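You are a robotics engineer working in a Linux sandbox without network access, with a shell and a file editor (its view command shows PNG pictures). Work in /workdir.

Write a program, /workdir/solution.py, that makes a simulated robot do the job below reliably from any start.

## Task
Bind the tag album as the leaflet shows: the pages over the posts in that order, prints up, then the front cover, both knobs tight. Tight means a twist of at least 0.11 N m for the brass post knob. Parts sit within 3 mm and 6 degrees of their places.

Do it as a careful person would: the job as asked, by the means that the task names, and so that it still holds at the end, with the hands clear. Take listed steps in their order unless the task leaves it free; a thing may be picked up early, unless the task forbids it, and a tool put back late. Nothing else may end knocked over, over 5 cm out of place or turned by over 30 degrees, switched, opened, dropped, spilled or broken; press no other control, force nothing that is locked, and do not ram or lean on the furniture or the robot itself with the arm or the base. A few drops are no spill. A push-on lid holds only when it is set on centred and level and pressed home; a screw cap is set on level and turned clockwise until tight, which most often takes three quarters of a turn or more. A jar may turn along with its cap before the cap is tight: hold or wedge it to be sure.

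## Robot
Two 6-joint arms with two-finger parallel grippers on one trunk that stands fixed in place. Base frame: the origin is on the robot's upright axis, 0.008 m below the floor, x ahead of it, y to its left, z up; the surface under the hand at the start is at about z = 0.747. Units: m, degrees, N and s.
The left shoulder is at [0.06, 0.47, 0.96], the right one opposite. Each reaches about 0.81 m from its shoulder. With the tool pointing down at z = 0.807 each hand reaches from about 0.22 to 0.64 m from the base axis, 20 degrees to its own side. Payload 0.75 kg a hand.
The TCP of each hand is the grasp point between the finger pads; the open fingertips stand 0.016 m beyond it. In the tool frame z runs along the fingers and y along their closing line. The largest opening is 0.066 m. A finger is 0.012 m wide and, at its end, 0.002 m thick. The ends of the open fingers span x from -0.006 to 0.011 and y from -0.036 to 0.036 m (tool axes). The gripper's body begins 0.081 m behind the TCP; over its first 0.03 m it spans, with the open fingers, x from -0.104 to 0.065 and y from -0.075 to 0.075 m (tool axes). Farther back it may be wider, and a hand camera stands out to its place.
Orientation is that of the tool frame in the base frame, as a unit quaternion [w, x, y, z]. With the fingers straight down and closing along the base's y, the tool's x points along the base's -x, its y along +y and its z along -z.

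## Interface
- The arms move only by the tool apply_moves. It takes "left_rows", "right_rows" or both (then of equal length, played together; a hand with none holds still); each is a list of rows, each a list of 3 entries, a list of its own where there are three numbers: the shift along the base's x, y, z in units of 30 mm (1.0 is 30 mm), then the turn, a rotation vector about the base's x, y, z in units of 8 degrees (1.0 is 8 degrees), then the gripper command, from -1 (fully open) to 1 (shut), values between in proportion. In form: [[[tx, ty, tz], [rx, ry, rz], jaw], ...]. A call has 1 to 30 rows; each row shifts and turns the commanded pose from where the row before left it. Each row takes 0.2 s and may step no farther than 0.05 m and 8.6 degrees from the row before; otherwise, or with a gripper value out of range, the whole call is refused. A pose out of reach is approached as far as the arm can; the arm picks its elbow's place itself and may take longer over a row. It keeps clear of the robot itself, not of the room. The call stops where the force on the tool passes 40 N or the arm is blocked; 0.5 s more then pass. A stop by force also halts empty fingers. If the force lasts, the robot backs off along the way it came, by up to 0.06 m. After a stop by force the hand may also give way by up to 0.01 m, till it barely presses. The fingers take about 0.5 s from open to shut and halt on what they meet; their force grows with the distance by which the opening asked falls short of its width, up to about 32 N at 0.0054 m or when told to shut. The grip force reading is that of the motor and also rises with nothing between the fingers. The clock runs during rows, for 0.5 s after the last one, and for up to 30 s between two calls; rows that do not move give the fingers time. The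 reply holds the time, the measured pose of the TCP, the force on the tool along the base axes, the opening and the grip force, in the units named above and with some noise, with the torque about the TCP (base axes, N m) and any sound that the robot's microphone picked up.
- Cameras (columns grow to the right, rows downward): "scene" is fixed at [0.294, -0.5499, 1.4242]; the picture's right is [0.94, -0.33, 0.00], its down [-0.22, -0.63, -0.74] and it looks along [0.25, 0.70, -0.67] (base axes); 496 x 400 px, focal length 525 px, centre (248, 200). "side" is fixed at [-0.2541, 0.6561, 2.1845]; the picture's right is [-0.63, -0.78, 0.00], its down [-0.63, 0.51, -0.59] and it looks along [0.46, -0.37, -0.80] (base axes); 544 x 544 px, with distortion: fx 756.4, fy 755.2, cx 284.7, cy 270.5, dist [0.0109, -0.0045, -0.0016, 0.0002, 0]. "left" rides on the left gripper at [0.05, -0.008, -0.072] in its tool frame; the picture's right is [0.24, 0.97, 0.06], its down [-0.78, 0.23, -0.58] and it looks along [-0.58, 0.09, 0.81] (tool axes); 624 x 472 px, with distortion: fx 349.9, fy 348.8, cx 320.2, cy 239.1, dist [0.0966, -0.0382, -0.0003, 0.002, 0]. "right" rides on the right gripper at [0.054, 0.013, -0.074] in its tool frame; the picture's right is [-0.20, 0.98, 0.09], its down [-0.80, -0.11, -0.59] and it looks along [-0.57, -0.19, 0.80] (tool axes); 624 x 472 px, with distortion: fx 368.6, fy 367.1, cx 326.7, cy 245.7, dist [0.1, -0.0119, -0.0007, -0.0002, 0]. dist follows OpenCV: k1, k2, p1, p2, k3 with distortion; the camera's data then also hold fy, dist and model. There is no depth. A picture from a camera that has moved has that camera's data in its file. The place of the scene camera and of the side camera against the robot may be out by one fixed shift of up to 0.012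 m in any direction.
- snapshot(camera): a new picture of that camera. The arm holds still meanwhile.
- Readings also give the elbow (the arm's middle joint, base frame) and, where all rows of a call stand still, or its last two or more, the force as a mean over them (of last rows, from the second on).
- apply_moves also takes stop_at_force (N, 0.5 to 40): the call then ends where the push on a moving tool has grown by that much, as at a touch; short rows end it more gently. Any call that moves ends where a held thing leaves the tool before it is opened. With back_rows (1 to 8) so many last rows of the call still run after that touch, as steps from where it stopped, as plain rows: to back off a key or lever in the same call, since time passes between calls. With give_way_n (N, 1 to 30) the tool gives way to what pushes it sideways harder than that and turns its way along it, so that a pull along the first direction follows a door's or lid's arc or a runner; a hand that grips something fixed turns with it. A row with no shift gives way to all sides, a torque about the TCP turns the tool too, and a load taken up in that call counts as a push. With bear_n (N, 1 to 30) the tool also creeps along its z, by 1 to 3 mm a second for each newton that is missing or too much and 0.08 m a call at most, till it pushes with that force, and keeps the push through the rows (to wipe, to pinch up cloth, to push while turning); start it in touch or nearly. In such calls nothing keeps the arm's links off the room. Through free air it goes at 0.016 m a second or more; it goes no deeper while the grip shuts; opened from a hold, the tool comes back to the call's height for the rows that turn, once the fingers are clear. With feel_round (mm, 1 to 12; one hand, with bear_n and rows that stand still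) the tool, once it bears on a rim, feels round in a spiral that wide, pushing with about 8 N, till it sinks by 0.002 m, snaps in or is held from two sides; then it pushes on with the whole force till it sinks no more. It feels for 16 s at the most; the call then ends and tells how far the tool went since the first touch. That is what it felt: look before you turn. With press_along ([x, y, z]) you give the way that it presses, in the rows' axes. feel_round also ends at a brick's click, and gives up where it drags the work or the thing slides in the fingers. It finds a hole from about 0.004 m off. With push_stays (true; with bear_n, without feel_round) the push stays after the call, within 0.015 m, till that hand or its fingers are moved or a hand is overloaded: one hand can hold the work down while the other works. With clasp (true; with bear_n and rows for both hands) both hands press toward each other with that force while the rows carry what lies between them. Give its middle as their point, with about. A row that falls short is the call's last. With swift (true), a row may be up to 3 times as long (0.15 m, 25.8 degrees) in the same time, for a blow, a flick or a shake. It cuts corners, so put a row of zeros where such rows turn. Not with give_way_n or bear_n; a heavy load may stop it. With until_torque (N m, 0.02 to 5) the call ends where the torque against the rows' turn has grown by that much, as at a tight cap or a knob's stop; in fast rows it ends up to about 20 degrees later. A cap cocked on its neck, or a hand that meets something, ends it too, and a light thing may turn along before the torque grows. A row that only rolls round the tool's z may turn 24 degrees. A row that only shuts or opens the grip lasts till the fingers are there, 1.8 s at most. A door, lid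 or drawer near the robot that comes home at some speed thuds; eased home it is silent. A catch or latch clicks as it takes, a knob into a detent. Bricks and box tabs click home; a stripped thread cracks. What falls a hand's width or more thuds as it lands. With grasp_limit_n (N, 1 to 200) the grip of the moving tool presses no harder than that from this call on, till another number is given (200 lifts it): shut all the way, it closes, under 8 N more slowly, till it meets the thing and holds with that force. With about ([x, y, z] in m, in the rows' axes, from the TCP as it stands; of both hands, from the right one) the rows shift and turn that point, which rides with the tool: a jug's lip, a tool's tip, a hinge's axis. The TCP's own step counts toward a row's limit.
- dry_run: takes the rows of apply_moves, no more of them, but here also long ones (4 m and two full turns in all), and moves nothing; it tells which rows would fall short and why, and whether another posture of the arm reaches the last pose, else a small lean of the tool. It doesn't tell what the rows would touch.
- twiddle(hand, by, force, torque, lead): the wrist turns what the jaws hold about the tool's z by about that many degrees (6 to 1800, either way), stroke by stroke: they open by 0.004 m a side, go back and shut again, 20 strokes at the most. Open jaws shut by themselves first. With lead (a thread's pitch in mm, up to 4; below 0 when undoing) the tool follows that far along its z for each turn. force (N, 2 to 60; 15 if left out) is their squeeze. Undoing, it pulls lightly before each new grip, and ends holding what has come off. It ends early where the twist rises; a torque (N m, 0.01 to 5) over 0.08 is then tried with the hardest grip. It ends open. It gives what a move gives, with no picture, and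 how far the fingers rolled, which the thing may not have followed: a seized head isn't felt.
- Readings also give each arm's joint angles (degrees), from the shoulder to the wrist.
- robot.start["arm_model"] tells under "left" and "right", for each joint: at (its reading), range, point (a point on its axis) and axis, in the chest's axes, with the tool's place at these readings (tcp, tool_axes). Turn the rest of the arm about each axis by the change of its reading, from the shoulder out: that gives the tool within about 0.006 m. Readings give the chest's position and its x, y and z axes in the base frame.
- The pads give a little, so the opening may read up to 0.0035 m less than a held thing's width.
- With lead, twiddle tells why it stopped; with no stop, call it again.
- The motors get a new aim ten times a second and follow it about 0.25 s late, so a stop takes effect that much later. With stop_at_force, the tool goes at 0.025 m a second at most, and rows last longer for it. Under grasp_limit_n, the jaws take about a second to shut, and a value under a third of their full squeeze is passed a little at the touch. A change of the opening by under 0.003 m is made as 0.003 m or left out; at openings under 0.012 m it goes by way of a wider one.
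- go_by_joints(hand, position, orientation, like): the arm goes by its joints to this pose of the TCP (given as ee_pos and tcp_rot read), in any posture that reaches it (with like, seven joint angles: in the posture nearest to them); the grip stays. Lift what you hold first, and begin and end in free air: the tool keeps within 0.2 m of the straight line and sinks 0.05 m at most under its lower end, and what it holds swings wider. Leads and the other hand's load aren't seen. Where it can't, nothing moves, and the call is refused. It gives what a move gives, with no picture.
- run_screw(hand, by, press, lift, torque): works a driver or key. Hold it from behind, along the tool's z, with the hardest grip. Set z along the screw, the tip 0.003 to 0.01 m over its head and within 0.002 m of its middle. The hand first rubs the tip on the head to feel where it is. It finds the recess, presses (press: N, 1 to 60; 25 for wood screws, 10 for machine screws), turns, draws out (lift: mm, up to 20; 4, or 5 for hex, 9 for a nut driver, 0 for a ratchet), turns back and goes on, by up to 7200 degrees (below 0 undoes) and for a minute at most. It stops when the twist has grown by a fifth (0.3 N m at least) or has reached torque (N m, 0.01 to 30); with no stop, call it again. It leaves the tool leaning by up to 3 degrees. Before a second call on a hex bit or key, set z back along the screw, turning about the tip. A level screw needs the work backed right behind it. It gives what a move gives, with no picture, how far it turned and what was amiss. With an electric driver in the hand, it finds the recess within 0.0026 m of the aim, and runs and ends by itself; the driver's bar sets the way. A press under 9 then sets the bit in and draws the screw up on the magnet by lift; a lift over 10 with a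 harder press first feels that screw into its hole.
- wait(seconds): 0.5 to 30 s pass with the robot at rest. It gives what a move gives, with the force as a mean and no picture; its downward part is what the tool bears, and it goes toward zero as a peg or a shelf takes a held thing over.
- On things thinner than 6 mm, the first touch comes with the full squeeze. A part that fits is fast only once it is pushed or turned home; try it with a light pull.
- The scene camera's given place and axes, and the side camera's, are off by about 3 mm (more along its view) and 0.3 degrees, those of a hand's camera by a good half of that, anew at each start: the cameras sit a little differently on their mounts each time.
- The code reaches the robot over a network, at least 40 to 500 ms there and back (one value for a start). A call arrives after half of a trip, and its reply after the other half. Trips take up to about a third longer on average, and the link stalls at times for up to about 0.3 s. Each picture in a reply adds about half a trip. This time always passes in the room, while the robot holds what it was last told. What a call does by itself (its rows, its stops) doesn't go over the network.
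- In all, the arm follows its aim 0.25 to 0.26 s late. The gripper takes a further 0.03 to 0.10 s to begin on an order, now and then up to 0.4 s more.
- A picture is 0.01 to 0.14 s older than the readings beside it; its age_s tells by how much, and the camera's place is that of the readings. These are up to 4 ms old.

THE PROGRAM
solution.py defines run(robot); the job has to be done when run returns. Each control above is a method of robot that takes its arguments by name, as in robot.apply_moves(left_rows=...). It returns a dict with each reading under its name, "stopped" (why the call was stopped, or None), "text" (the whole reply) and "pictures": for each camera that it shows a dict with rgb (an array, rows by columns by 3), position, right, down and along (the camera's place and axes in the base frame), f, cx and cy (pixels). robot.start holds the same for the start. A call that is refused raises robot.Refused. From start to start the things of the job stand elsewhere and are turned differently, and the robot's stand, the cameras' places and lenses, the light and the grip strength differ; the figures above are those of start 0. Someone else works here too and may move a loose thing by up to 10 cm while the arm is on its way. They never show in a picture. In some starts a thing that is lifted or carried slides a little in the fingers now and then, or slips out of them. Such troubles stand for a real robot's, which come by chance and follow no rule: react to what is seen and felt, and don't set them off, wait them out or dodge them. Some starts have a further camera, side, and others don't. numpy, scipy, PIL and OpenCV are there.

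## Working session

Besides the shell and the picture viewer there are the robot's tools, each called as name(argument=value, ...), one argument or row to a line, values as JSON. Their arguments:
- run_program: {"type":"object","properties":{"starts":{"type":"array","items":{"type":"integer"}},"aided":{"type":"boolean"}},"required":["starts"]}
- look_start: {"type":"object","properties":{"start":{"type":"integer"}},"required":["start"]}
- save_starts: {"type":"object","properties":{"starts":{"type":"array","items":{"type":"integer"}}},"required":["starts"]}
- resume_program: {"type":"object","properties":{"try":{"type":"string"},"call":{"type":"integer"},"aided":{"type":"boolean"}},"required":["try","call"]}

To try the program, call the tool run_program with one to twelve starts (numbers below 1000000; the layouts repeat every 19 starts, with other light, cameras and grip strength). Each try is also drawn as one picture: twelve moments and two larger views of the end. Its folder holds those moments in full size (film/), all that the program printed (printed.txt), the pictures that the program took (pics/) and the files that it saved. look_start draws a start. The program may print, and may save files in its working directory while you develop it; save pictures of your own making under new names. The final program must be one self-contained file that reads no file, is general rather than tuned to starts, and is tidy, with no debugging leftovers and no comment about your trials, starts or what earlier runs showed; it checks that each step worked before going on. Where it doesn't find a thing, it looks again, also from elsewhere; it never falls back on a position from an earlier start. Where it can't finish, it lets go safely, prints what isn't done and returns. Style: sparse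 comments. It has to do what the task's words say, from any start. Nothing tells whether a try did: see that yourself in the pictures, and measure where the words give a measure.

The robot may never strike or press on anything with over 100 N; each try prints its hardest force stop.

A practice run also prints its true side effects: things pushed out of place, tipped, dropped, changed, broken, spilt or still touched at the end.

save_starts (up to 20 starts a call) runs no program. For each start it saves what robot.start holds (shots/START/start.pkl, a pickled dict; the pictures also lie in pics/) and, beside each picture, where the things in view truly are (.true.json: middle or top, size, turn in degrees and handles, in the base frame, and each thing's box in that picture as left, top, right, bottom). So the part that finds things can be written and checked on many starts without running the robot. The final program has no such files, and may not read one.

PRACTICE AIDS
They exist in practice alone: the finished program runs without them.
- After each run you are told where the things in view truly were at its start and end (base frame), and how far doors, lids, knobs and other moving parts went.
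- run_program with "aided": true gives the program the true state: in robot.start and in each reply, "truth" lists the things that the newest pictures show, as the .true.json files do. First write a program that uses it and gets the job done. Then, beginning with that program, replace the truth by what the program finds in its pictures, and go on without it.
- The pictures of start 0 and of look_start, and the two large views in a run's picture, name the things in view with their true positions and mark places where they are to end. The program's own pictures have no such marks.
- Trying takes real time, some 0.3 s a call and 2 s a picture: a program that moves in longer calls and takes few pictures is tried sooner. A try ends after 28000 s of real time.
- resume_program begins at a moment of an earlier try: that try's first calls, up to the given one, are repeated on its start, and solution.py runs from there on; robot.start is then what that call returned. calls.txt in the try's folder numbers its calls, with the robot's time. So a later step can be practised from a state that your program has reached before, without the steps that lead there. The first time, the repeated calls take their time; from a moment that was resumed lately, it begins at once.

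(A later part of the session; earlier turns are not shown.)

```bash
cd /workdir && sed -n 420,900p solution.py
```

```text
    def edges(self, view, body, reach):
        T = inv(view.T) @ self.T
        P, N, along = silhouette(view, T, body)
        uv, normal, J = edge_rows(view, T, P, N, along)
        t = np.arange(-reach - 2, reach + 2.1, 0.5)
        line = uv[:, None] + t[:, None] * normal[:, None]
        brass = view.sample(line, view.brass)
        drop = -7 * gaussian_filter1d(brass, 1.5, axis=1, order=1) * view.shows(line)
        drop *= np.clip(np.roll(brass, 4, 1) * 5 - 1.6, 0.2, 1)
        at = np.argmax(drop / (1 + (t / reach) ** 2), 1)
        seen = view.shows(uv) & (apply(T, body)[:, 2].min() > 0.01) & (P[:, 2] > self.above)
        return np.c_[J, np.ones(len(J))], t[0] + peak(drop, at) * 0.5, drop[np.arange(len(at)), at], seen


def brass_spots(view):
    """Rays, in the base frame, to the middles of small brass-coloured patches, with the patches' sizes."""
    spots = []
    for level in (0.8, 0.72, 0.64, 0.56, 0.48, 0.4):
        _, _, stats, middles = cv2.connectedComponentsWithStats(np.uint8((view.brass > level) & (view.hidden == 0)))
        for area, uv in zip(stats[1:, cv2.CC_STAT_AREA], middles[1:]):
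            if 20 < area < 5000:
                spots = [s for s in spots if norm(s[0] - uv) > 4] + [(uv, area)]
    spots.sort(key=lambda s: -s[1])
    return [(view.T[:3, :3] @ view.rays(uv)[0], area / view.f[0] ** 2) for uv, area in spots[:40]]


def brass_share(view, P):
    """How much of the patch that these points span is brass-coloured."""
    mask = np.zeros_like(view.hidden)
    view.blot(mask, apply(inv(view.T), P), 0)
    return np.sum((view.brass > 0.5) & (mask > view.hidden)) / max(mask.sum(), 1)


def knob_at(middle, axis):
    """The pose of a knob's middle when it rests with its top about along this axis."""
    quarters = round(np.arctan2(norm(axis[:2]), axis[2]) / (90 * DEG))
    return pose(rot(Z * np.arctan2(axis[1], axis[0]) * (quarters == 1)) @ rot(Y * quarters * 90 * DEG), middle)


def fit_knob(view, middle, scale, axis):
    """Fits a knob, standing or lying: its ends are smooth, its side is ribbed and its foot has a hole."""
    def shade(T, P):
        return tint(view.sample(view.pix(apply(inv(view.T) @ T, P * MM * scale))))[..., 2]

    def fitted(T):
        lying = abs(T[2, 2]) < 0.5
        loose = slack(20, 20, 0.1, 0.1) + np.r_[0, 0, 0, X] * 5 * DEG * lying
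        return BrassFit([view], [(KNOB.body + Z * KNOB.thick / 2) * scale], T, loose)

    fit, end = fitted(shift(*middle)), ring(40) * 4.7 + Z * 7
    if np.percentile(np.abs(np.diff(shade(fit.T, end))), 80) > 0.1:
        ribs = ring(48)[18:31, None] * 8 + np.outer(np.arange(-4, 5), Z)
        poses = [knob_at(fit.T[:3, 3], way) for way in ring(72)[:36]]
        T = min(poses, key=lambda T: np.abs(np.diff(shade(T, ribs))).mean())
        fit = fitted(knob_at(T[:3, 3], T[:3, 2] * np.sign((inv(T) @ view.T)[2, 3])))
    middle, near = fit.T[:3, 3], fit.T[:3, 2]
    if near @ unit(view.T[:3, 3] - middle) > 0.3:
        bore = shade(fit.T, turned((0.8, 7), (1.8, 7)))
        axis = near * np.sign(np.percentile(bore, 25) - np.percentile(shade(fit.T, end), 25) + 0.3)
    fit.T = knob_at(middle, near if near @ axis >= 0 else -near)
    return fit


def drawings(view, middle):
    """Places and colours of the drawings on a sheet that leans back about this point."""
    grain, up = 1.5 * MM, np.array([0.59, 0, 0.81])
    rows, columns = np.mgrid[-170:170, -260:260] * grain
    uv = view.pix(apply(inv(view.T), middle - columns[..., None] * Y - rows[..., None] * up))
    sheet = view.sample(uv) + 1
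    lines = np.ones((1, 51)), np.ones((67, 1)), np.eye(41)
    paper = np.min([cv2.morphologyEx(cv2.blur(sheet, (5, 5)), cv2.MORPH_CLOSE, np.uint8(line)) for line in lines], 0)
    sheet = sheet / cv2.blur(paper, (5, 5))
    places, tones = [], []
    for level in (0.78, 0.7, 0.62):
        ink = ((cv2.blur(sheet, (3, 3)).min(2) < level) & view.shows(uv)).astype(np.uint8)
        ink = cv2.morphologyEx(ink, cv2.MORPH_CLOSE, np.ones((3, 3)))
        ink = cv2.morphologyEx(ink, cv2.MORPH_OPEN, np.ones((3, 3)))
        _, labels, stats, middles = cv2.connectedComponentsWithStats(ink)
        for k, (_, top, width, height, area) in enumerate(stats):
            place = middles[k] * grain
            if 250 < area < 2500 and max(width, height) < 75 and all(norm(place - p) > 0.04 for p in places):
                upper = slice(top, top + height * 2 // 5)
                tints = tint(200 * sheet[upper][labels[upper] == k])[:, :2]
                places.append(place)
                tones.append(np.median(tints[norm(tints) >= np.median(norm(tints))], 0))
    return np.array(places), np.array(tones)


def page_order(view, middle, hues):
    """Indices of these hues in the order of the leaflet's steps 2 to 8, if the picture shows them all."""
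    places, tones = drawings(view, middle)
    cells = np.array([divmod(step, 4) for step in range(1, 8)])
    best, order = 48 * DEG, None
    for first, last in itertools.permutations(places, 2):
        across = (last - first) / 3
        if not (0.065 < across[0] < 0.14 and abs(across[1]) < 0.03):
            continue
        expected = first + (cells - [1, 0]) @ [across[::-1] * [-0.9, 0.9], across]
        gaps = norm(expected[:, None] - places)
        shown = tones[gaps.argmin(1)]
        if gaps.min(1).max() < 0.3 * across[0] and norm(shown).min() > 0.2:
            misses = np.abs(wrap(hue(shown)[:, None] - hues))
            steps, pages = linear_sum_assignment(misses ** 2)
            if misses[steps, pages].max() < best:
                best, order = misses[steps, pages].max(), pages.tolist()
    return order


# ---------------------------------------------------------------- the arms

JOINTS = [0, 1, 3, 4, 5, 6]
SHOULDER, WRIST = 1, [3, 4, 5]
FRICTION = np.array([0.18, 1.27, 0.4, 0.15, 0.22, 0.16]) * DEG
SCATTER = np.array([0.1, 0.2, 0.2, 0.1, 0.15, 0.1]) * DEG
REACH, OPEN, TIP = 0.583, 66 * MM, 16 * MM
TIPS = Z * TIP
STIFFNESS = 150
STILL = [[0, 0, 0], [0, 0, 0]]
# Sections through a finger: z, half width, inner face and outer face.
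FINGER = np.array([(16.3, 4.8, 0, 2), (-29, 17.5, 3, 17), (-36, 23, 4, 22), (-50, 28, 5, 32)]) * MM
# Outer corners of the hand, and the front and top of the robot's own base plate with a margin.
HAND = np.array([(x, side * y, z) for side in (-1, 1) for x, y, z in (
    (0, 36, 16), (-30, 75, -50), (30, 75, -50), (-30, 75, -105), (30, 75, -105),
    (66, 24, -61), (66, 24, -86), (-105, 22, -95), (-115, 22, -117))]) * MM
PLATE_X, PLATE_Z = 0.178, 0.865


def hand_pose(p, yaw=0.0, lean=0.0):
    """Fingers down, turned by yaw and leaning so that they point away from the camera."""
    return pose(rot(Z * yaw) @ rot(-Y * lean) @ DOWN, p)


def heading(T):
    return np.arctan2(-T[0, 1], T[1, 1])


class Arm:
    """One arm. Joint values are readings; poses are true ones, after the calibration."""

    def __init__(self, robot, side):
        start, model = robot.start, robot.start['arm_model'][side]
        self.robot, self.side, self.other = robot, side, None
        chest = np.round(start['chest position'], 3)
        self.q0 = np.array(model['at'])[JOINTS] * DEG
        self.range = np.array(model['range'])[JOINTS] * DEG
        self.points = np.array(model['point'])[JOINTS] + chest
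        self.axes = unit(np.array(model['axis'])[JOINTS])
        self.T0 = pose(Rotation.from_matrix(np.transpose(model['tool_axes'])).as_matrix(), model['tcp'] + chest)
        self.shoulder, self.wrist = self.points[1], apply(inv(self.T0), self.points[4])
        self.sign, self.spin = np.sign([self.shoulder[1], self.axes[5] @ self.T0[:3, 2]])
        self.offset, self.mount_error = np.zeros(6), np.zeros(6)
        self.read(start)
        self.lens = View(robot.snapshot(camera=side)['pictures'][side])
        self.mount = inv(self.at()) @ self.lens.T
        self.mask_margin = 14
        self.command, self.opening, self.queue = self.q.copy(), OPEN, []
        self.load, self.held, self.bracing = None, None, False
        self.levels, self.idle_torques = [], [0.03]
        # Lag filter: errors of the commanded pose (6), sag gains (3), a local joint bias (6) and friction (6).
        self.lag = np.r_[np.zeros(6), np.array([-3.2, -1.0, 0.5]) * DEG, np.zeros(6), FRICTION]
        self.lag_cov = np.diag(np.r_[np.zeros(6), np.array([0.7, 1.2, 1.0]) * DEG, SCATTER, 0.2 * FRICTION] ** 2)
        self.lose_command()

    def chain(self, q):
        """The model's tool pose, Jacobian and joint points at these angles."""
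        T, A, P = np.eye(4), np.zeros((6, 3)), np.zeros((6, 3))
        for j, (axis, point) in enumerate(zip(self.axes, self.points)):
            A[j], P[j] = T[:3, :3] @ axis, apply(T, point)
            R = rot(axis * (q[j] - self.q0[j]))
            T = T @ pose(R, point - R @ point)
        T = T @ self.T0
        return T, np.vstack([np.cross(A, T[:3, 3] - P).T, A.T]), P

    def at(self, q=None):
        return self.chain((self.q if q is None else q) + self.offset)[0]

    def tips(self):
        return apply(self.at(), TIPS)

    def eye(self):
        return self.mount @ twist(self.mount_error)

    def stretch(self, T):
        return norm(apply(T, self.wrist) - self.shoulder)

    def within_reach(self, T):
        out = apply(T, self.wrist) - self.shoulder
        beyond = norm(out[:2]) - np.sqrt(max(REACH ** 2 - out[2] ** 2, 0))
        return shift(*(-unit(out[:2]) * max(beyond, 0))) @ T

    def solve(self, T, q=None):
        """Joint readings for a true pose."""
        fresh = q is None
        if fresh:
            out, out0 = apply(T, self.wrist) - self.shoulder, self.points[4] - self.shoulder
            swing = wrap(np.arctan2(out[1], out[0]) - np.arctan2(out0[1], out0[0]))
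            q = np.r_[self.q0[0] + swing * self.axes[0, 2], np.array([35, 70, 0, 75, 0]) * DEG]
            F, J, _ = self.chain(q)
            q[5] = wrap(heading(T) - heading(F)) * np.sign(J[5, 5])
        for _ in range(40):
            F, J, _ = self.chain(q + self.offset)
            miss = step_to(F, T)
            if np.abs(miss).max() < 1e-5:
                return np.r_[q[:5], wrap(q[5])] if fresh else q
            step = np.linalg.solve(J.T @ J + 1e-7 * np.eye(6), J.T @ miss)
            q = q + step * min(1, 0.3 / np.abs(step).max())
            q[2] = max(q[2], 15 * DEG)
        raise Trouble(f'a pose is out of the {self.side} arm\'s reach')

    def can(self, T):
        x, _, z = apply(T, np.vstack([HAND, apply(self.held, self.load.shape.body * 1.08)]) if self.load else HAND).T
        if self.stretch(T) > REACH + 1e-4 or np.any((x < PLATE_X) & (z < PLATE_Z)):
            return False
        try:
            q = self.solve(T)
        except Trouble:
            return False
        spare = np.array([5, 1, 5, 10, 6, 18]) * DEG
        return bool(np.all((q > self.range[:, 0] + spare) & (q < self.range[:, 1] - spare)) and q[4] > 15 * DEG)

    def read(self, reply):
        """Takes the joints from all the rounded readings together."""
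        q = np.array(reply[f'{self.side}_joint angles'])[JOINTS] * DEG
        F, J, P = self.chain(q)
        R = Rotation.from_quat(np.roll(reply[f'{self.side}_tcp_rot'], -1)).as_matrix()
        elbow = np.zeros((3, 6))
        elbow[:, :2] = np.cross(J[3:, :2].T, P[2] - P[:2]).T
        rounding = np.repeat([1.5e-4, 8e-4, 3e-4, 7e-4, 7e-4], 3)
        miss = np.r_[reply[f'{self.side}_ee_pos'] - F[:3, 3], rotvec(R @ F[:3, :3].T),
                     reply[f'{self.side}_elbow'] - P[2], np.zeros(6)]
        rows = np.vstack([J, elbow, np.eye(6)]) / rounding[:, None]
        self.q = q + np.linalg.lstsq(rows, miss / rounding, rcond=None)[0]
        self.width = reply[f'{self.side}_grip_width']
        self.torque = -R[:, 2] @ reply[f'{self.side}_ft_torque']

    def lag_rows(self, q, way):
        """How the filter's states add to command minus reading."""
        F, J, P = self.chain(q)
        A = J[3:].T
        arm, tool = np.sum(np.cross(P[4] - P, Z) * A, 1), A @ np.cross(F[:3, 2], Z) * 0.1
        sag = np.zeros((6, 3))
        sag[[1, 2, 4], [0, 1, 2]] = -arm[1], -arm[2] - 0.6 * tool[2], -tool[4]
        axes = np.eye(6)
        axes[3:, 3:] = F[:3, :3]
        return np.hstack([-np.linalg.solve(J, axes), sag, np.eye(6), np.diag(way)])

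    def lose_command(self):
        self.command = self.q + self.lag_rows(self.q, np.zeros(6)) @ self.lag
        self.lag_cov[:6] = self.lag_cov[:, :6] = 0
        self.lag_cov[:6, :6] = np.diag(np.r_[np.array([4, 4, 10]) * MM, np.full(3, DEG)] ** 2)
        self.queue, self.resting = [], False

    def learn(self, before, way):
        """Updates the lag filter after a move through free air."""
        kept = np.exp(-norm(self.q - before) / (25 * DEG) - 0.03)
        fade = np.r_[np.ones(9), np.full(6, kept), np.ones(6)]
        self.lag *= fade
        drift = np.r_[np.zeros(9), 1.3 * SCATTER, 0.05 * FRICTION]
        P = self.lag_cov * np.outer(fade, fade) + (1 - kept ** 2) * np.diag(drift ** 2)
        H = self.lag_rows(self.q, way)
        miss = self.command - self.q - H @ self.lag
        noise = np.where(way == 0, 3 * FRICTION + 0.5 * DEG, SCATTER) ** 2
        gain = P @ H.T @ np.linalg.inv(H @ P @ H.T + np.diag(noise))
        self.lag += gain @ miss
        self.lag_cov = P - gain @ H @ P
        self.command = self.command - H[:, :6] @ self.lag[:6]
        self.lag[:6], self.resting = 0, way == 0

    def plan(self, path, speed=1.0, rest=1):
        """Queues rows along these joint values, each joint led by its friction."""
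        last, resting = self.q, self.resting
        self.before, self.way, self.resting = self.q, np.zeros(6), False
        for q in path:
            self.way = np.where(np.abs(q - last) > 0.02 * DEG, np.sign(q - last), self.way)
            goal, last = np.where(resting & (self.way == 0), self.command, q + self.lag_rows(q, self.way) @ self.lag), q
            for n in itertools.count(1):
                poses = [self.chain(c)[0] for c in np.linspace(self.command, goal, n + 1)]
                steps = np.array([step_to(a, b).reshape(2, 3) for a, b in zip(poses, poses[1:])])
                if np.all(norm(steps) < [0.045 * speed, 8.4 * DEG]):
                    break
            self.queue += [[(p / 0.03).tolist(), (r / (8 * DEG)).tolist()] for p, r in steps]
            self.command = goal
        self.queue += [STILL] * rest

    def play(self, touching=False, **options):
        """Plays the queued rows, together with any that the other arm has waiting."""
        arms = [arm for arm in (self, self.other) if arm.queue]
        while any(arm.queue for arm in arms):
            n = min(30, max(len(arm.queue) for arm in arms))
            rows = {}
            for arm in arms:
                jaw = float(np.clip(1 - 2 * arm.opening / OPEN, -1, 1))
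                rows[f'{arm.side}_rows'] = [row + [jaw] for row in (arm.queue + [STILL] * n)[:n]]
                arm.queue = arm.queue[n:]
            reply = self.robot.apply_moves(**rows, **options)
            self.read(reply)
            self.other.read(reply)
            if reply['stopped']:
                for arm in arms:
                    arm.lose_command()
                raise Trouble(f'the {self.side} arm was stopped: {reply["stopped"]}')
        for arm in arms:
            if arm is not self or not touching:
                arm.learn(arm.before, arm.way)

    def follow(self, path, speed=1.0, touching=False, rest=2, **options):
        self.plan(path, speed, rest)
        self.play(touching, **options)

    def route(self, *goals):
        """Joint values along straight lines through these poses, turning the way the wrist allows."""
        path = [self.q]
        for goal in goals:
            here, J, _ = self.chain(path[-1] + self.offset)
            rough = (self.solve(goal) - path[-1])[[0, 5]] @ np.sign(J[5, [0, 5]])
            turn = rough + wrap(heading(goal) - heading(here) - rough)
            tip = rotvec(rot(-Z * turn) @ goal[:3, :3] @ here[:3, :3].T)
            line = goal[:3, 3] - here[:3, 3]
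            n = int(max(norm(line) / 0.038, np.hypot(turn, norm(tip)) / (8 * DEG))) + 1
            for a in np.arange(1, n) / n:
                T = pose(rot(Z * turn * a) @ rot(tip * a) @ here[:3, :3], here[:3, 3] + line * a)
                path.append(self.solve(self.within_reach(T), path[-1]))
            path.append(self.solve(goal, path[-1]))
        return path[1:]

    def go(self, *goals, speed=1.0, touching=False):
        if self.queue:
            self.play()
        self.follow(self.route(*goals), speed, touching)

    def grip(self, opening, force=None):
        self.opening = opening
        self.queue.append(STILL)
        self.play(True, **({} if force is None else {'grasp_limit_n': force}))
        return self.width

    def swung(self, q, point, z):
        """These joints, with the shoulder alone turned till a point of the tool is at height z."""
        q = q.copy()
        for _ in range(3):
            F, J, P = self.chain(q + self.offset)
            p = apply(F, point)
            q[SHOULDER] += (z - p[2]) / np.cross(J[3:, SHOULDER], p - P[SHOULDER])[2]
        return q

    def above(self, T, point, height):
        return self.at(self.swung(self.solve(T), point, apply(T, point)[2] + height))

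    def aim(self, T, point, within, turn=1 * DEG, tries=7):
        """Trims the wrist, so that a swing of the shoulder brings the point to where T has it."""
        goal = apply(T, point)
        for n in range(tries + 1):
            F, J, P = self.chain(self.swung(self.q, point, goal[2]) + self.offset)
            p = apply(F, point)
            miss = np.r_[(goal - p)[:2], wrap(heading(T) - heading(F))]
            if n == tries or norm(miss / [within, within, turn]) < 1 + 0.1 * n:
                return miss
            A = J[3:, WRIST].T
            trim = np.zeros(6)
            trim[WRIST] = np.linalg.solve(np.vstack([np.cross(A, p - P[WRIST]).T[:2], A[:, 2]]), miss)
            share = np.abs(trim[WRIST]) / [within / 0.2, within / 0.2, turn]
            trim[WRIST] *= (share > 0.5) | (share == share.max())
            # Small steps stick, so each joint takes a run-up.
            run_up = self.q + trim - np.sign(trim) * np.maximum(np.abs(trim), 1.3 * DEG)
            self.follow([run_up, run_up, self.q + trim])

    def swing(self, point, z, touching=False, stir=0.0):
        """Swings the shoulder till the point is at height z, stirs it round there and tells how far it got."""
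        goal = self.swung(self.q, point, z)
        path = list(np.linspace(self.q, goal, int(abs(goal - self.q)[SHOULDER] / (0.6 * DEG)) + 2)[1:])
        if stir:
            path += [goal + np.r_[0, 0, 0, d] * stir / 0.2 for d in ring(8)] + [goal]
        self.follow(path, touching=touching)
        return apply(self.at(), point)[2]

    def press(self, force, q=None):
        """Leans on what the hand rests on with about this force, from these joints if they are given."""
        q = self.q if q is None else np.r_[q[:5], self.q[5]]
        depth = force * norm((self.tips() - self.shoulder)[:2]) ** 2 / STIFFNESS
        self.follow([self.swung(q, TIPS, self.tips()[2] - depth)], touching=True, rest=0)

    def winding(self):
        """How far the wrist is rolled clockwise from its middle."""
        return self.q[5] * self.spin

    def roll(self, angle):
        """Rolls the wrist clockwise; gives the twist that it then meets beyond its own friction."""
        n = int(abs(angle) / (23 * DEG)) + 1
        turn = self.chain(self.command)[1][3:, 5] * self.spin * angle / n
        self.command = self.command + np.r_[np.zeros(5), angle * self.spin]
        self.queue += [[[0, 0, 0], (turn / (8 * DEG)).tolist()]] * n
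        self.play(True)
        return self.torque - np.median(self.idle_torques)

    def blot_fingers(self, view, width):
        back = inv(self.eye())
        for side in (-1, 1):
            cuts = [[(x, side * (width / 2 + y), z) for x in (-half, half) for y in ys] for z, half, *ys in FINGER]
            for a, b in zip(cuts, cuts[1:]):
                view.blot(view.hidden, apply(back, a + b), self.mask_margin)

    def look(self):
        view = View(self.robot.snapshot(camera=self.side)['pictures'][self.side])
        F, J, _ = self.chain(self.q)
        self.q = self.q + np.linalg.solve(J, step_to(F, view.T @ inv(self.mount)))
        view.T, view.arm = self.at() @ self.eye(), self
        self.blot_fingers(view, self.width)
        return view


# ---------------------------------------------------------------- the parts' places and the calibration

LEVEL = [0, 1, 2, 5]
SEARCH_START = shift(0.55, -0.3, 0.75)


def adjoint(T):
    A = np.zeros((6, 6))
    A[:3, :3] = A[3:, 3:] = T[:3, :3]
    A[:3, 3:] = np.cross(T[:3, 3], T[:3, :3].T).T
    return A


def scaled(T, factor):
    return pose(T[:3, :3], T[:3, 3] * factor)


def levelled(T):
    return flat(T[:3, 3], yaw_of(T))


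def fit_weights(fit):
    """Square root of a fit's information, allowing for some play in the camera's place."""
    A = adjoint(inv(fit.T)) * np.repeat([0.2 * MM, 0.07 * DEG], 3)
    return np.linalg.cholesky(np.linalg.inv(1.5 * np.linalg.inv(fit.info + np.eye(6)) + A @ A.T)).T


class Part:
    def __init__(self, shape, T, name=None):
        self.shape, self.T, self.name, self.lost = shape, SEARCH_START if T is None else T, name, T is None
        self.tints, self.sights, self.snags = [], [], []

    @property
    def tint(self):
        return np.median(self.tints, 0)

    def unlike(self, tone):
        """How far a tint is from the part's; the hue of a pale colour counts for less."""
        own = self.tint
        return np.hypot(np.sqrt(norm(own[:2]) * norm(tone[:2])) * wrap(hue(tone) - hue(own)), 0.3 * (own[2] - tone[2]))


class Scene:
    def __init__(self, arms):
        self.arms, self.scale, self.parts, self.sightings = arms, 1.0, [], []

    def placed(self, view, fit):
        return view.T @ scaled(fit.T, self.scale)

    def seen(self, view, T):
        return scaled(inv(view.T) @ T, 1 / self.scale)

    def resting(self, view, fit):
        """The level pose that suits a fit best."""
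        T, L, d = self.placed(view, fit), fit_weights(fit), np.zeros(6)
        d[LEVEL] = np.linalg.lstsq(L[:, LEVEL], L @ untwist(inv(levelled(T)) @ T), rcond=None)[0]
        return levelled(T) @ twist(d)

    def note(self, arm, view, fits):
        """Adds the parts in a picture to the calibration."""
        for fit in fits:
            T = self.placed(view, fit)
            if fit.share < 0.75 or tilt_of(T) > 12 * DEG:
                continue
            same = [p for p in self.parts if p.shape is fit.shape and (p.shape is FRONT or p.unlike(fit.tint) < 0.17)
                    and norm(p.T[:2, 3] - T[:2, 3]) < 0.06 and abs(wrap(yaw_of(p.T) - yaw_of(T))) < 15 * DEG]
            if not same:
                same = [Part(fit.shape, levelled(T))]
                self.parts += same
            same[0].tints.append(fit.tint)
            self.sightings.append((arm, arm.q, same[0], fit.T, fit_weights(fit)))
```

```bash
cd /workdir && sed -n 900,1380p solution.py
```

```text
            self.sightings.append((arm, arm.q, same[0], fit.T, fit_weights(fit)))
        self.adjust()

    def adjust(self):
        """Fits joint offsets, camera mounts, the parts' scale and their places to all sightings."""
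        spread = np.r_[np.array([1, 0.7, 0.7, 3, 2, 2]) * DEG, np.full(3, 2 * MM), np.full(3, 0.2 * DEG)]
        spread = np.r_[spread, spread, 0.05, np.ones(4 * len(self.parts))]
        for width in (100, 30, 10, 5, 4):
            H = np.diag(1 / spread ** 2)
            now = [np.r_[arm.offset, arm.mount_error] for arm in self.arms]
            g = -H @ np.r_[now[0], now[1], self.scale - 1, np.zeros(4 * len(self.parts))]
            for arm, q, part, T, L in self.sightings:
                F, J, P = arm.chain(q + arm.offset)
                camera = F @ arm.eye()
                a, k = 12 * self.arms.index(arm), 25 + 4 * self.parts.index(part)
                A = np.zeros((6, len(g)))
                A[:, a:a + 6] = adjoint(inv(part.T)) @ np.vstack([np.cross(P, J[3:].T).T, J[3:]])
                A[:, a + 6:a + 12] = adjoint(inv(part.T) @ camera)
                A[:3, 24] = T[:3, :3].T @ T[:3, 3]
                A[LEVEL, range(k, k + 4)] = -1
                miss, A = L @ untwist(inv(camera @ scaled(T, self.scale)) @ part.T), L @ A
                weight = 1 / (1 + miss @ miss / width ** 2)
                H += weight * A.T @ A
                g += weight * A.T @ miss
            d = np.linalg.solve(H, g)
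            for arm, step in zip(self.arms, d[:24].reshape(2, 12)):
                arm.offset, arm.mount_error = arm.offset + step[:6], arm.mount_error + step[6:]
            self.scale += d[24]
            for part, step in zip(self.parts, d[25:].reshape(-1, 4)):
                part.T = part.T @ flat(step[:3], step[3])


# ---------------------------------------------------------------- moving about and finding things

RACK, CLEAR = 19 * MM, 72 * MM
LEAFLET_X = 0.77
BOTH = [0, 1]


def strays(A, B, limits):
    return bool(np.any(np.abs(step_to(A, B)) > limits))


class Bench:
    """The arms, and what they have seen of the things on the table."""

    def __init__(self, robot):
        self.arms = left, right = [Arm(robot, 'left'), Arm(robot, 'right')]
        left.other, right.other = right, left
        self.scene = Scene(self.arms)
        self.table = 0.75
        self.album, self.knob = Part(BACK, None, 'the back cover'), Part(KNOB, None, 'a knob')
        self.pages, self.front, self.stack = [], None, []

    @property
    def scale(self):
        return self.scene.scale

    def hues(self):
        return np.array([hue(page.tint) for page in self.pages])

    def height(self):
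        """Height of the stack's top face over the back cover's."""
        return max(sum(part.shape.thick + INK for part in self.stack) - INK, 0) * self.scale

    def posts(self, which=BOTH):
        return [post_bodies(self.height() / self.scale)[k] * self.scale for k in which]

    def post_points(self, which, *heights):
        return np.vstack([apply(self.album.T, HOLES[which] * self.scale + Z * z) for z in heights])

    def others(self, part):
        things = [self.album, self.knob, self.front, *self.pages]
        return [p for p in things if p is not part and not p.lost and p not in self.stack]

    def nearest_arms(self, T):
        return sorted(self.arms, key=lambda arm: norm(arm.shoulder - T[:3, 3]))

    def clear(self, arm):
        """The height at which the fingertips travel; the filled album is only just lifted."""
        return self.table + (14 * MM if arm.load is self.album and self.stack else CLEAR)

    def aloft(self, arm, T):
        return arm.within_reach(raised(T, max(self.clear(arm) - apply(T, TIPS)[2], 0)))

    def rise(self, arm, speed=0.4):
        if arm.tips()[2] < self.clear(arm) - 8 * MM:
            arm.go(self.aloft(arm, arm.at()), speed=speed)

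    def dismiss(self, arm):
        """Queues the arm's way out of the middle."""
        if not (arm.queue or arm.bracing) and arm.at()[1, 3] * arm.sign < 0.27:
            here = self.aloft(arm, arm.at())
            arm.plan(arm.route(here, hand_pose([0.36, arm.sign * 0.33, self.table + 0.16])))

    def travel(self, arm, T):
        """Goes to a high pose by way of the clear height, with the other arm out of the way."""
        if arm.queue:
            arm.play()
        self.dismiss(arm.other)
        way = np.linspace(arm.at()[:2, 3], T[:2, 3], 8)
        if arm.other.queue and norm(way - arm.other.at()[:2, 3]).min() < 0.26:
            arm.other.play()
        self.rise(arm)
        arm.go(T, speed=0.7 if arm.load else 1.0)

    def facing(self, arm, target, height, yaw=0.0, lean=0.0):
        """A hand pose whose camera has the target in the free part of its picture."""
        T = hand_pose(np.r_[target[:2], self.table + height], yaw, lean)
        eye = T @ arm.eye()
        ray = eye[:3, :3] @ [0, -0.25, 1]
        hit = eye[:3, 3] + ray * (target[2] - eye[2, 3]) / ray[2]
        return arm.within_reach(shift(*(target - hit)) @ T)

    def blot_load(self, arm, view):
        if arm.load:
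            view.blot(view.hidden, apply(inv(arm.eye()) @ arm.held, arm.load.shape.body * self.scale), 2)

    def vantages(self, arm, T, points, span=0.14, margin=30):
        """Poses near T, turned like it, from which the points show beside the fingers and what they hold."""
        view = arm.lens
        view.hidden[:] = 0
        arm.blot_fingers(view, arm.width if arm.load else arm.opening)
        self.blot_load(arm, view)
        free = cv2.distanceTransform(np.pad(1 - view.hidden[1:-1, 1:-1], 1), cv2.DIST_L2, 3)
        steps = np.linspace(-1, 1, 29)
        moves = np.array(list(itertools.product(steps, steps, (0, 0.15, 0.3)))) * span
        moves = moves[norm(apply(T, arm.wrist) + moves - arm.shoulder) < REACH]
        if not len(moves):
            return
        room = view.sample(view.pix(apply(inv(T @ arm.eye()), points - moves[:, None])), free)
        room = np.minimum(room / margin, 1)
        score = room.mean(1) + room.min(1) / 2 - 0.28 * norm(moves * [1, 1, 2]) / span
        while len(moves):
            best = moves[np.argmax(score)]
            if arm.can(shift(*best) @ T):
                yield shift(*best) @ T
            apart = norm(moves - best) > 0.3 * span
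            moves, score = moves[apart], score[apart]

    def search(self, found, near):
        """Looks over the table, nearest places first, till found(view) is true."""
        places = [np.array([x, y, self.table]) for x in (0.25, 0.41, 0.57) for y in (0.01, -0.19, 0.19, -0.38, 0.38)]
        places = [np.r_[near[:2], self.table]] + sorted(places, key=lambda p: norm(p[:2] - near[:2]))
        for height, yaw in ((0.17, 0), (0.14, 70)):
            for place in places:
                arm = self.arms[int(place[1] < 0)]
                T = self.facing(arm, place, height, -arm.sign * yaw * DEG, -30 * DEG * (place[0] < 0.32))
                if arm.can(T):
                    arm.opening = OPEN
                    self.travel(arm, T)
                    if found(arm.look()):
                        return True
        return False

    # ------------------------------------------------------------ the first look round

    def note(self, view):
        """Adds a picture to the calibration; tells whether all printed parts are known by now."""
        self.scene.note(view.arm, view, find_prints(view))
        parts = sorted(self.scene.parts, key=lambda p: -len(p.tints))
        if parts:
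            self.table = np.median([p.T[2, 3] for p in parts]) - RACK
        parts = [p for p in parts if abs(p.T[2, 3] - self.table - RACK) < 30 * MM]
        self.front = next((p for p in parts if p.shape is FRONT), None)
        self.pages = []
        for part in parts:
            if part.shape is PAGE and all(norm(p.T[:3, 3] - part.T[:3, 3]) > 0.04 for p in self.pages):
                self.pages.append(part)
        while len(self.pages) > len(HUES):
            self.pages.remove(min(itertools.combinations(self.pages, 2), key=lambda two: two[0].unlike(two[1].tint))[1])
        misses = np.abs(wrap(self.hues()[:, None] - np.array(list(HUES.values())) * DEG))
        pairs = linear_sum_assignment(misses ** 2)
        for i, k in zip(*pairs):
            self.pages[i].name = f'the {list(HUES)[k]} page'
        return self.front is not None and np.sum(misses[pairs] < 35 * DEG) == len(HUES)

    def survey(self):
        """Finds the parts and calibrates both arms on them."""
        rounds = ((0.23, 0, 0), (0.13, 0, 28), (0.11, 0, -18), (0.1, -75, 0), (0.1, 0, 0), (0.1, 80, 0), (0.1, 160, 0))
        for height, yaw, lean in rounds:
            for arm in self.arms:
                mine = [p.T[:3, 3] for p in self.scene.parts if p.T[1, 3] * arm.sign > 0]
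                focus = np.mean(mine, 0) if mine else np.array([0.5, 0.2 * arm.sign, self.table])
                focus[:2] = min(focus[0], 0.52), arm.sign * max(arm.sign * focus[1], 0.18)
                arm.plan(arm.route(self.facing(arm, focus, height, -arm.sign * yaw * DEG, lean * DEG)))
            self.arms[0].play()
            for arm in self.arms:
                self.note(arm.look())
        for arm in self.arms:
            arm.mask_margin = 5
            for y, height, yaw in ((0.04, 0.17, 0), (0.02, 0.12, 45)):
                self.travel(arm, hand_pose([0.42, arm.sign * y, self.table + height], -arm.sign * yaw * DEG))
                view = arm.look()
                complete = self.note(view)
                self.spot(self.album, view)
        if not (complete or self.search(self.note, arm.tips())):
            raise Trouble('some pages or the front cover are nowhere to be seen')
        self.front.name = 'the front cover'

    def gazing(self, arm, eye, target):
        """The hand pose whose camera, level at this place, has the target in the strip beyond the fingertips."""
        strip = arm.lens.rays(arm.lens.pix(apply(inv(arm.eye()), TIPS)) * [1, 0.5])[0]
        ray = unit(target - eye)
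        turn, _ = Rotation.align_vectors([ray, np.cross(Z, ray)], [unit(strip), X])
        return pose(turn.as_matrix(), eye) @ inv(arm.eye())

    def read_leaflet(self):
        """Sorts the pages as two pictures of the leaflet behind the parts show them."""
        self.find(self.album)
        orders, stands = [], ((0.25, 0.32), (0.29, 0.26))
        for up, aside, (x, height) in itertools.product((0, -0.04, 0.04), (0, -0.1, 0.1, -0.2, 0.2), stands):
            middle = np.array([0.82, self.album.T[1, 3] + aside, self.table + 0.15 + up])
            arm = self.arms[int(middle[1] < 0)]
            T = self.gazing(arm, [x, arm.sign * min(max(abs(middle[1]), 0.1), 0.2), self.table + height], middle)
            if arm.can(T):
                self.travel(arm, T)
                order = page_order(arm.look(), middle, self.hues())
                if order and order in orders:
                    self.pages = [self.pages[k] for k in order]
                    return
                orders.append(order)
        raise Trouble('the leaflet cannot be read')

    # ------------------------------------------------------------ keeping track of things

    def is_of(self, part, T, view, fit):
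        """Whether a fit shows this part, which is expected at T, rather than another."""
        if not fit.good or fit.shape is not part.shape:
            return False
        if part.shape is FRONT or fit.tint is None:
            return True
        places = {p: self.album.T if p in self.stack else p.T for p in self.pages if p not in self.stack[:-2]}
        places[part], here = T, self.scene.placed(view, fit)[:2, 3]
        return part is min(places, key=lambda p: p.unlike(fit.tint) + 0.2 * (norm(places[p][:2, 3] - here) > 0.03))

    def track(self, view, part, T):
        """The best fit of a printed part, near this pose or anywhere else in the picture."""
        guess = self.scene.seen(view, T)
        posts = POST_H - self.height() / self.scale if part in self.stack else 0
        fits = [Fit(view, part.shape, guess, reaches, posts) for reaches in ((6, 4, 3, 2.5), (24, 14, 8, 5, 3, 2.5))]
        if not any(f.share > 0.85 and self.is_of(part, T, view, f) for f in fits):
            fits += find_prints(view, 70 * DEG)
        return max((f for f in fits if self.is_of(part, T, view, f)), key=lambda f: f.share, default=None)

    def spot_print(self, view, part, T):
        fit = self.track(view, part, T)
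        T = fit and self.scene.placed(view, fit)
        if fit is None or not -0.015 < T[2, 3] - self.table < 0.08:
            return None
        return self.scene.resting(view, fit) if tilt_of(T) < 3 * DEG else T

    def album_guesses(self, view):
        yield levelled(self.album.T)
        s, eye = self.scale, view.T[:3, 3]
        z = self.table + BACK.thick * s
        spots = [eye + ray * (z + POST_H * s / 2 - eye[2]) / ray[2] for ray, _ in brass_spots(view) if ray[2] < -0.3]
        for a, b in itertools.permutations(spots, 2):
            if abs(norm(a - b) - norm(HOLES[0] - HOLES[1]) * s) < 9 * MM:
                yield flat(np.r_[(a + b)[:2] / 2, z], np.arctan2(b[0] - a[0], a[1] - b[1])) @ shift(-HOLES[0, 0] * s)

    def spot_album(self, view):
        if self.stack:
            T = self.spot_print(view, self.stack[-1], raised(self.album.T, self.height()))
            return None if T is None else raised(levelled(T), -self.height())
        for guess in itertools.islice(self.album_guesses(view), 40):
            posts = BrassFit([view], self.posts(), guess, slack(10, 0.3, 0.1, 10))
            if posts.good:
                if Fit(view, BACK, self.scene.seen(view, posts.T), (8, 5, 3, 2.5), POST_H, slack(3, 3, 0.5, 3)).good:
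                    return levelled(posts.T)
        return None

    def knobs_in(self, view):
        """Poses of the middles of the knobs in a picture, at the distances that their sizes suggest."""
        s, eye = self.scale, view.T[:3, 3]
        for ray, size in brass_spots(view):
            depths = (self.table + np.array([55, 7]) * MM - eye[2]) / min(ray[2], -0.01)
            depth = 17 * MM * s / size ** 0.5
            if ray[2] < -0.3 and 0.7 * depths[0] < depth < 1.5 * depths[1]:
                fit = fit_knob(view, eye + ray * np.clip(depth, *depths), s, self.knob.T[:3, 2])
                body = apply(fit.T, (KNOB.body + Z * KNOB.thick / 2) * s)
                if fit.good and fit.hits[0] >= 24 and brass_share(view, body) > 0.45 and fit.T[0, 3] < LEAFLET_X:
                    yield fit.T

    def over_post(self, eye, p):
        """Whether the line of sight to a knob passes where it would sit on a post."""
        tips = self.post_points(BOTH, POST_H * self.scale)
        return norm(np.cross(tips - eye, unit(p - eye))).min() < 11 * MM

    def spot_knob(self, view):
        """The nearest loose knob; its height comes from crossing this line of sight with earlier ones."""
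        knob, eye = self.knob, view.T[:3, 3]
        loose = [T[:3, 2:].T for T in self.knobs_in(view)
                 if -12 * MM < T[2, 3] - self.table < 60 * MM and not self.over_post(eye, T[:3, 3])]
        if not loose:
            return None
        axis, middle = min(loose, key=lambda found: norm(found[1] - knob.T[:3, 3]))
        ray = unit(middle - eye)
        sight = [(middle, np.eye(3) - 0.995 * np.outer(ray, ray))]
        for knob.sights in (knob.sights[-4:] + sight, sight):
            crossing = np.linalg.solve(sum(W for _, W in knob.sights), sum(W @ p for p, W in knob.sights))
            if all(norm(W @ (p - crossing)) < 2 * MM and norm(p - crossing) < 25 * MM for p, W in knob.sights):
                break
        return knob_at(eye + ray * (crossing[2] - eye[2]) / ray[2], axis) @ shift(z=KNOB.thick * self.scale / 2)

    def spot_posts(self, view, T):
        """Takes the album to be under a flat part if the posts show in that part's holes."""
        length = POST_H - (T[2, 3] - self.album.T[2, 3]) / self.scale
        bodies = [body * self.scale for body in post_bodies(0, length)]
        posts = BrassFit([view], bodies, levelled(T), slack(1, 2, 0.1, 1.5), (7, 4, 3))
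        brass = min(brass_share(view, apply(posts.T, P)) for P in bodies)
        if length > 4 * MM and posts.hits.min() > 13 and brass > 0.08:
            self.album.T, self.album.lost = flat(np.r_[T[:2, 3], self.album.T[2, 3]], yaw_of(T)), False

    def on_posts(self, part):
        """Whether a part lies where the posts must pass through its holes."""
        gap = step_to(self.album.T, levelled(part.T))
        return norm(gap[:2]) < 6 * MM and abs(gap[5]) < 6 * DEG and 1.5 * MM < gap[2] < (POST_H + MM) * self.scale

    def spot(self, part, view):
        """Updates a part's pose from a picture; tells whether it shows there."""
        if part is self.album:
            T = self.spot_album(view)
        else:
            T = self.spot_knob(view) if part is self.knob else self.spot_print(view, part, part.T)
        if T is not None:
            part.T, part.lost = T, False
            if part.shape in (PAGE, FRONT):
                self.spot_posts(view, T)
        return T is not None

    def find(self, part):
        if part.lost and not self.search(lambda view: self.spot(part, view), part.T[:3, 3]):
            raise Trouble(f'{part.name} is nowhere to be seen')

    def inspect(self, arm, part, hand):
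        """Looks at a part from near this hand pose, and again from elsewhere if it doesn't show."""
        top = raised(part.T, self.height() * (part is self.album))
        corners = apply(top, outline(*np.outer(part.shape.half * self.scale, [-1, 1]).ravel(), 1)[0])
        for T in itertools.islice(self.vantages(arm, self.aloft(arm, hand), corners), 3):
            self.travel(arm, T)
            view = arm.look()
            if self.spot(part, view):
                return view
        part.lost = True
        raise Trouble(f'{part.name} is not where it was')


# ---------------------------------------------------------------- taking and putting down

FIRM, HARDEST = 16, 200
NARROW = 36 * MM


def squared(held, axis):
    """A part's pose in the tool's frame once the jaws have centred it and closed along this axis of it."""
    R = np.zeros((3, 3))
    R[:, axis], R[:, 2] = np.copysign(Y, held[1, axis]), unit(held[:3, 2] * [1, 0, 1])
    R[:, 1 - axis] = np.cross(R[:, 2], R[:, axis]) * (-1) ** axis
    return pose(R, held[:3, 3] * [1, 0, 1])


def tips_at(p, yaw=0.0, lean=0.0):
    return hand_pose(p, yaw, lean) @ shift(z=-TIP)


class Hands(Bench):
    def grasps(self, part, any_way=False):
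        """Hand poses in a part's frame, the easiest first. Flat parts are taken by their long edges."""
        depth = part.shape.thick * self.scale
        if part is self.knob:
            yaws = (0, 180) if abs(part.T[2, 2]) < 0.5 else sorted(range(-165, 181, 15), key=abs)
            for lean, yaw in itertools.product(range(0, 47 if any_way else 1, 3), yaws):
                point = apply(part.T, -Z * depth / 2) - Z * (3.5 - 0.05 * lean) * MM
                yield inv(part.T) @ tips_at(point, heading(part.T) + yaw * DEG, lean * DEG)
            return
        offsets, skews = ((0, 18, -18, 33), (0, -7, 7, -13, 13)) if any_way else ((0,), (0,))
        leans = [*range(0, 47, 2), -10, -20, -30] if any_way else range(0, 13, 2)
        options = itertools.product(leans, offsets, skews, (-1, 1))
        for lean, offset, skew, side in sorted(options, key=lambda option: np.abs(option) @ [1, 0.2, 0.3, 0]):
            yield tips_at([0, -side * offset * MM, -depth], (90 * side + skew) * DEG, lean * DEG)

    def opening(self, part):
        return NARROW if part is self.knob else OPEN

    def has_room(self, part, hand):
        """Whether the open fingers keep clear of the other things."""
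        half = self.opening(part) / 2
        fingers = TIPS + np.outer((-half, half), Y)
        if any(norm(apply(hand, fingers) - apply(snag, fingers[0])).min() < 9 * MM for snag in part.snags):
            return False
        ends = [(x, side * (half + y), TIP) for x in (-5 * MM, 5 * MM) for y in (-4 * MM, 2 * MM) for side in (-1, 1)]
        for other in self.others(part):
            P = apply(inv(other.T) @ hand, ends) / self.scale
            top = self.height() / self.scale * (other is self.album) - 1.5 * MM
            if np.any(np.all(np.abs(P[:, :2]) < other.shape.half, 1) & (P[:, 2] < top)):
                return False
            if other is self.album and norm(P[:, None, :2] - HOLES[:, :2]).min() < 12 * MM + (POST_H - top) / 4:
                return False
        return True

    def choose(self, part, goals, any_way=False):
        """The first grasp with which an arm reaches the part and all the poses of one of its goals."""
        if part is self.knob or tilt_of(part.T) < 22 * DEG:
            for grasp, arm in itertools.product(self.grasps(part, any_way), self.nearest_arms(part.T)):
                if arm.can(part.T @ grasp) and self.has_room(part, part.T @ grasp):
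                    for goal in goals(arm):
                        if all(arm.can(T @ grasp) for T in goal):
                            return arm, grasp, goal
        return None

    def lower(self, arm, T, point, within, hover):
        """Brings a point of the tool to where a swing of the shoulder leads it to pose T."""
        arm.go(arm.above(T, point, hover), speed=0.5)
        arm.aim(T, point, within)

    def sink(self, arm, z, press=2 * MM):
        """Lowers the fingertips to this height; tells whether their lowest corner gets about there."""
        for more in (0, 2.5, 5):
            if arm.swing(TIPS, z - press - more * MM, True) < z + 1.4 * MM:
                break
        return arm.tips()[2] < z + 2.5 * MM + 5 * MM * abs(arm.at()[2, 0])

    def touch_down(self, arm, lowest):
        for z in np.linspace(arm.tips()[2], lowest, int(abs(arm.tips()[2] - lowest) / (16 * MM)) + 2)[1:]:
            if arm.swing(TIPS, z, True) > z + 8 * MM:
                break

    def in_hand(self, arm, view):
        """Measures the held part's pose in the tool's frame."""
        part, T, up = arm.load, arm.at() @ arm.held, 0
        if arm.width < 1.4 * part.shape.half[0] * self.scale:
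            raise Trouble(f'{part.name} is not in the hand')
        if part is self.knob:
            part.T = BrassFit([view], [KNOB.body * self.scale], T, slack(3, 0.1, 0.1, 0.1)).T
        else:
            if part is not self.album:
                fit = self.track(view, part, T)
            elif self.stack:
                up = self.height()
                fit = self.track(view, self.stack[-1], T @ shift(z=up))
            else:
                fit = Fit(view, BACK, self.scene.seen(view, T), posts=POST_H)
            if not (fit and fit.good):
                return False
            part.T = self.scene.placed(view, fit) @ shift(z=-up)
        arm.held = inv(arm.at()) @ part.T
        return True

    def seize(self, arm, part, grasp):
        planned, small = part.T, part is self.knob
        arm.opening = self.opening(part)
        if small:
            yaw = heading(part.T @ grasp)
            self.inspect(arm, part, tips_at(part.T[:3, 3], yaw - np.copysign(100 * DEG, yaw + arm.sign)))
            if part.T[:3, 2] @ planned[:3, 2] < 0.9:
                raise Trouble('a knob lies otherwise than it seemed to')
        self.inspect(arm, part, part.T @ grasp)
        if strays(planned, part.T, slack(10, 15, 5, 8)) or self.on_posts(part):
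            raise Trouble(f'{part.name} has moved')
        arm.go(self.aloft(arm, part.T @ grasp))
        planned, pile = part.T, self.height() * (part is self.album)
        entry, within, hover = (0, 0.8 * MM, 18 * MM) if small else (pile + part.shape.thick - MM, MM, 12 * MM)
        for _ in range(3):
            aimed = part.T
            self.lower(arm, raised(part.T @ grasp, entry), TIPS, within, hover)
            if not self.spot(part, arm.look()) or strays(planned, part.T, slack(9, 6, 7, 8)):
                raise Trouble(f'{part.name} has moved')
            if not strays(aimed, part.T, slack(1.2 if small else 2.5, 4, 4, 4)):
                break
        z = apply(part.T @ grasp, TIPS)[2]
        if pile and self.sink(arm, z + pile):
            arm.go(raised(part.T @ grasp, 3 * MM), speed=0.15, touching=True)
        if arm.tips()[2] > z + 25 * MM or not self.sink(arm, z, 0 if small else 2 * MM):
            part.snags.append(part.T @ grasp)
            raise Trouble(f'the fingers do not get down beside {part.name}')
        arm.grip(0, HARDEST if small else FIRM)
        part.sights, part.snags = [], []

    def take(self, arm, part, grasp):
        self.seize(arm, part, grasp)
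```

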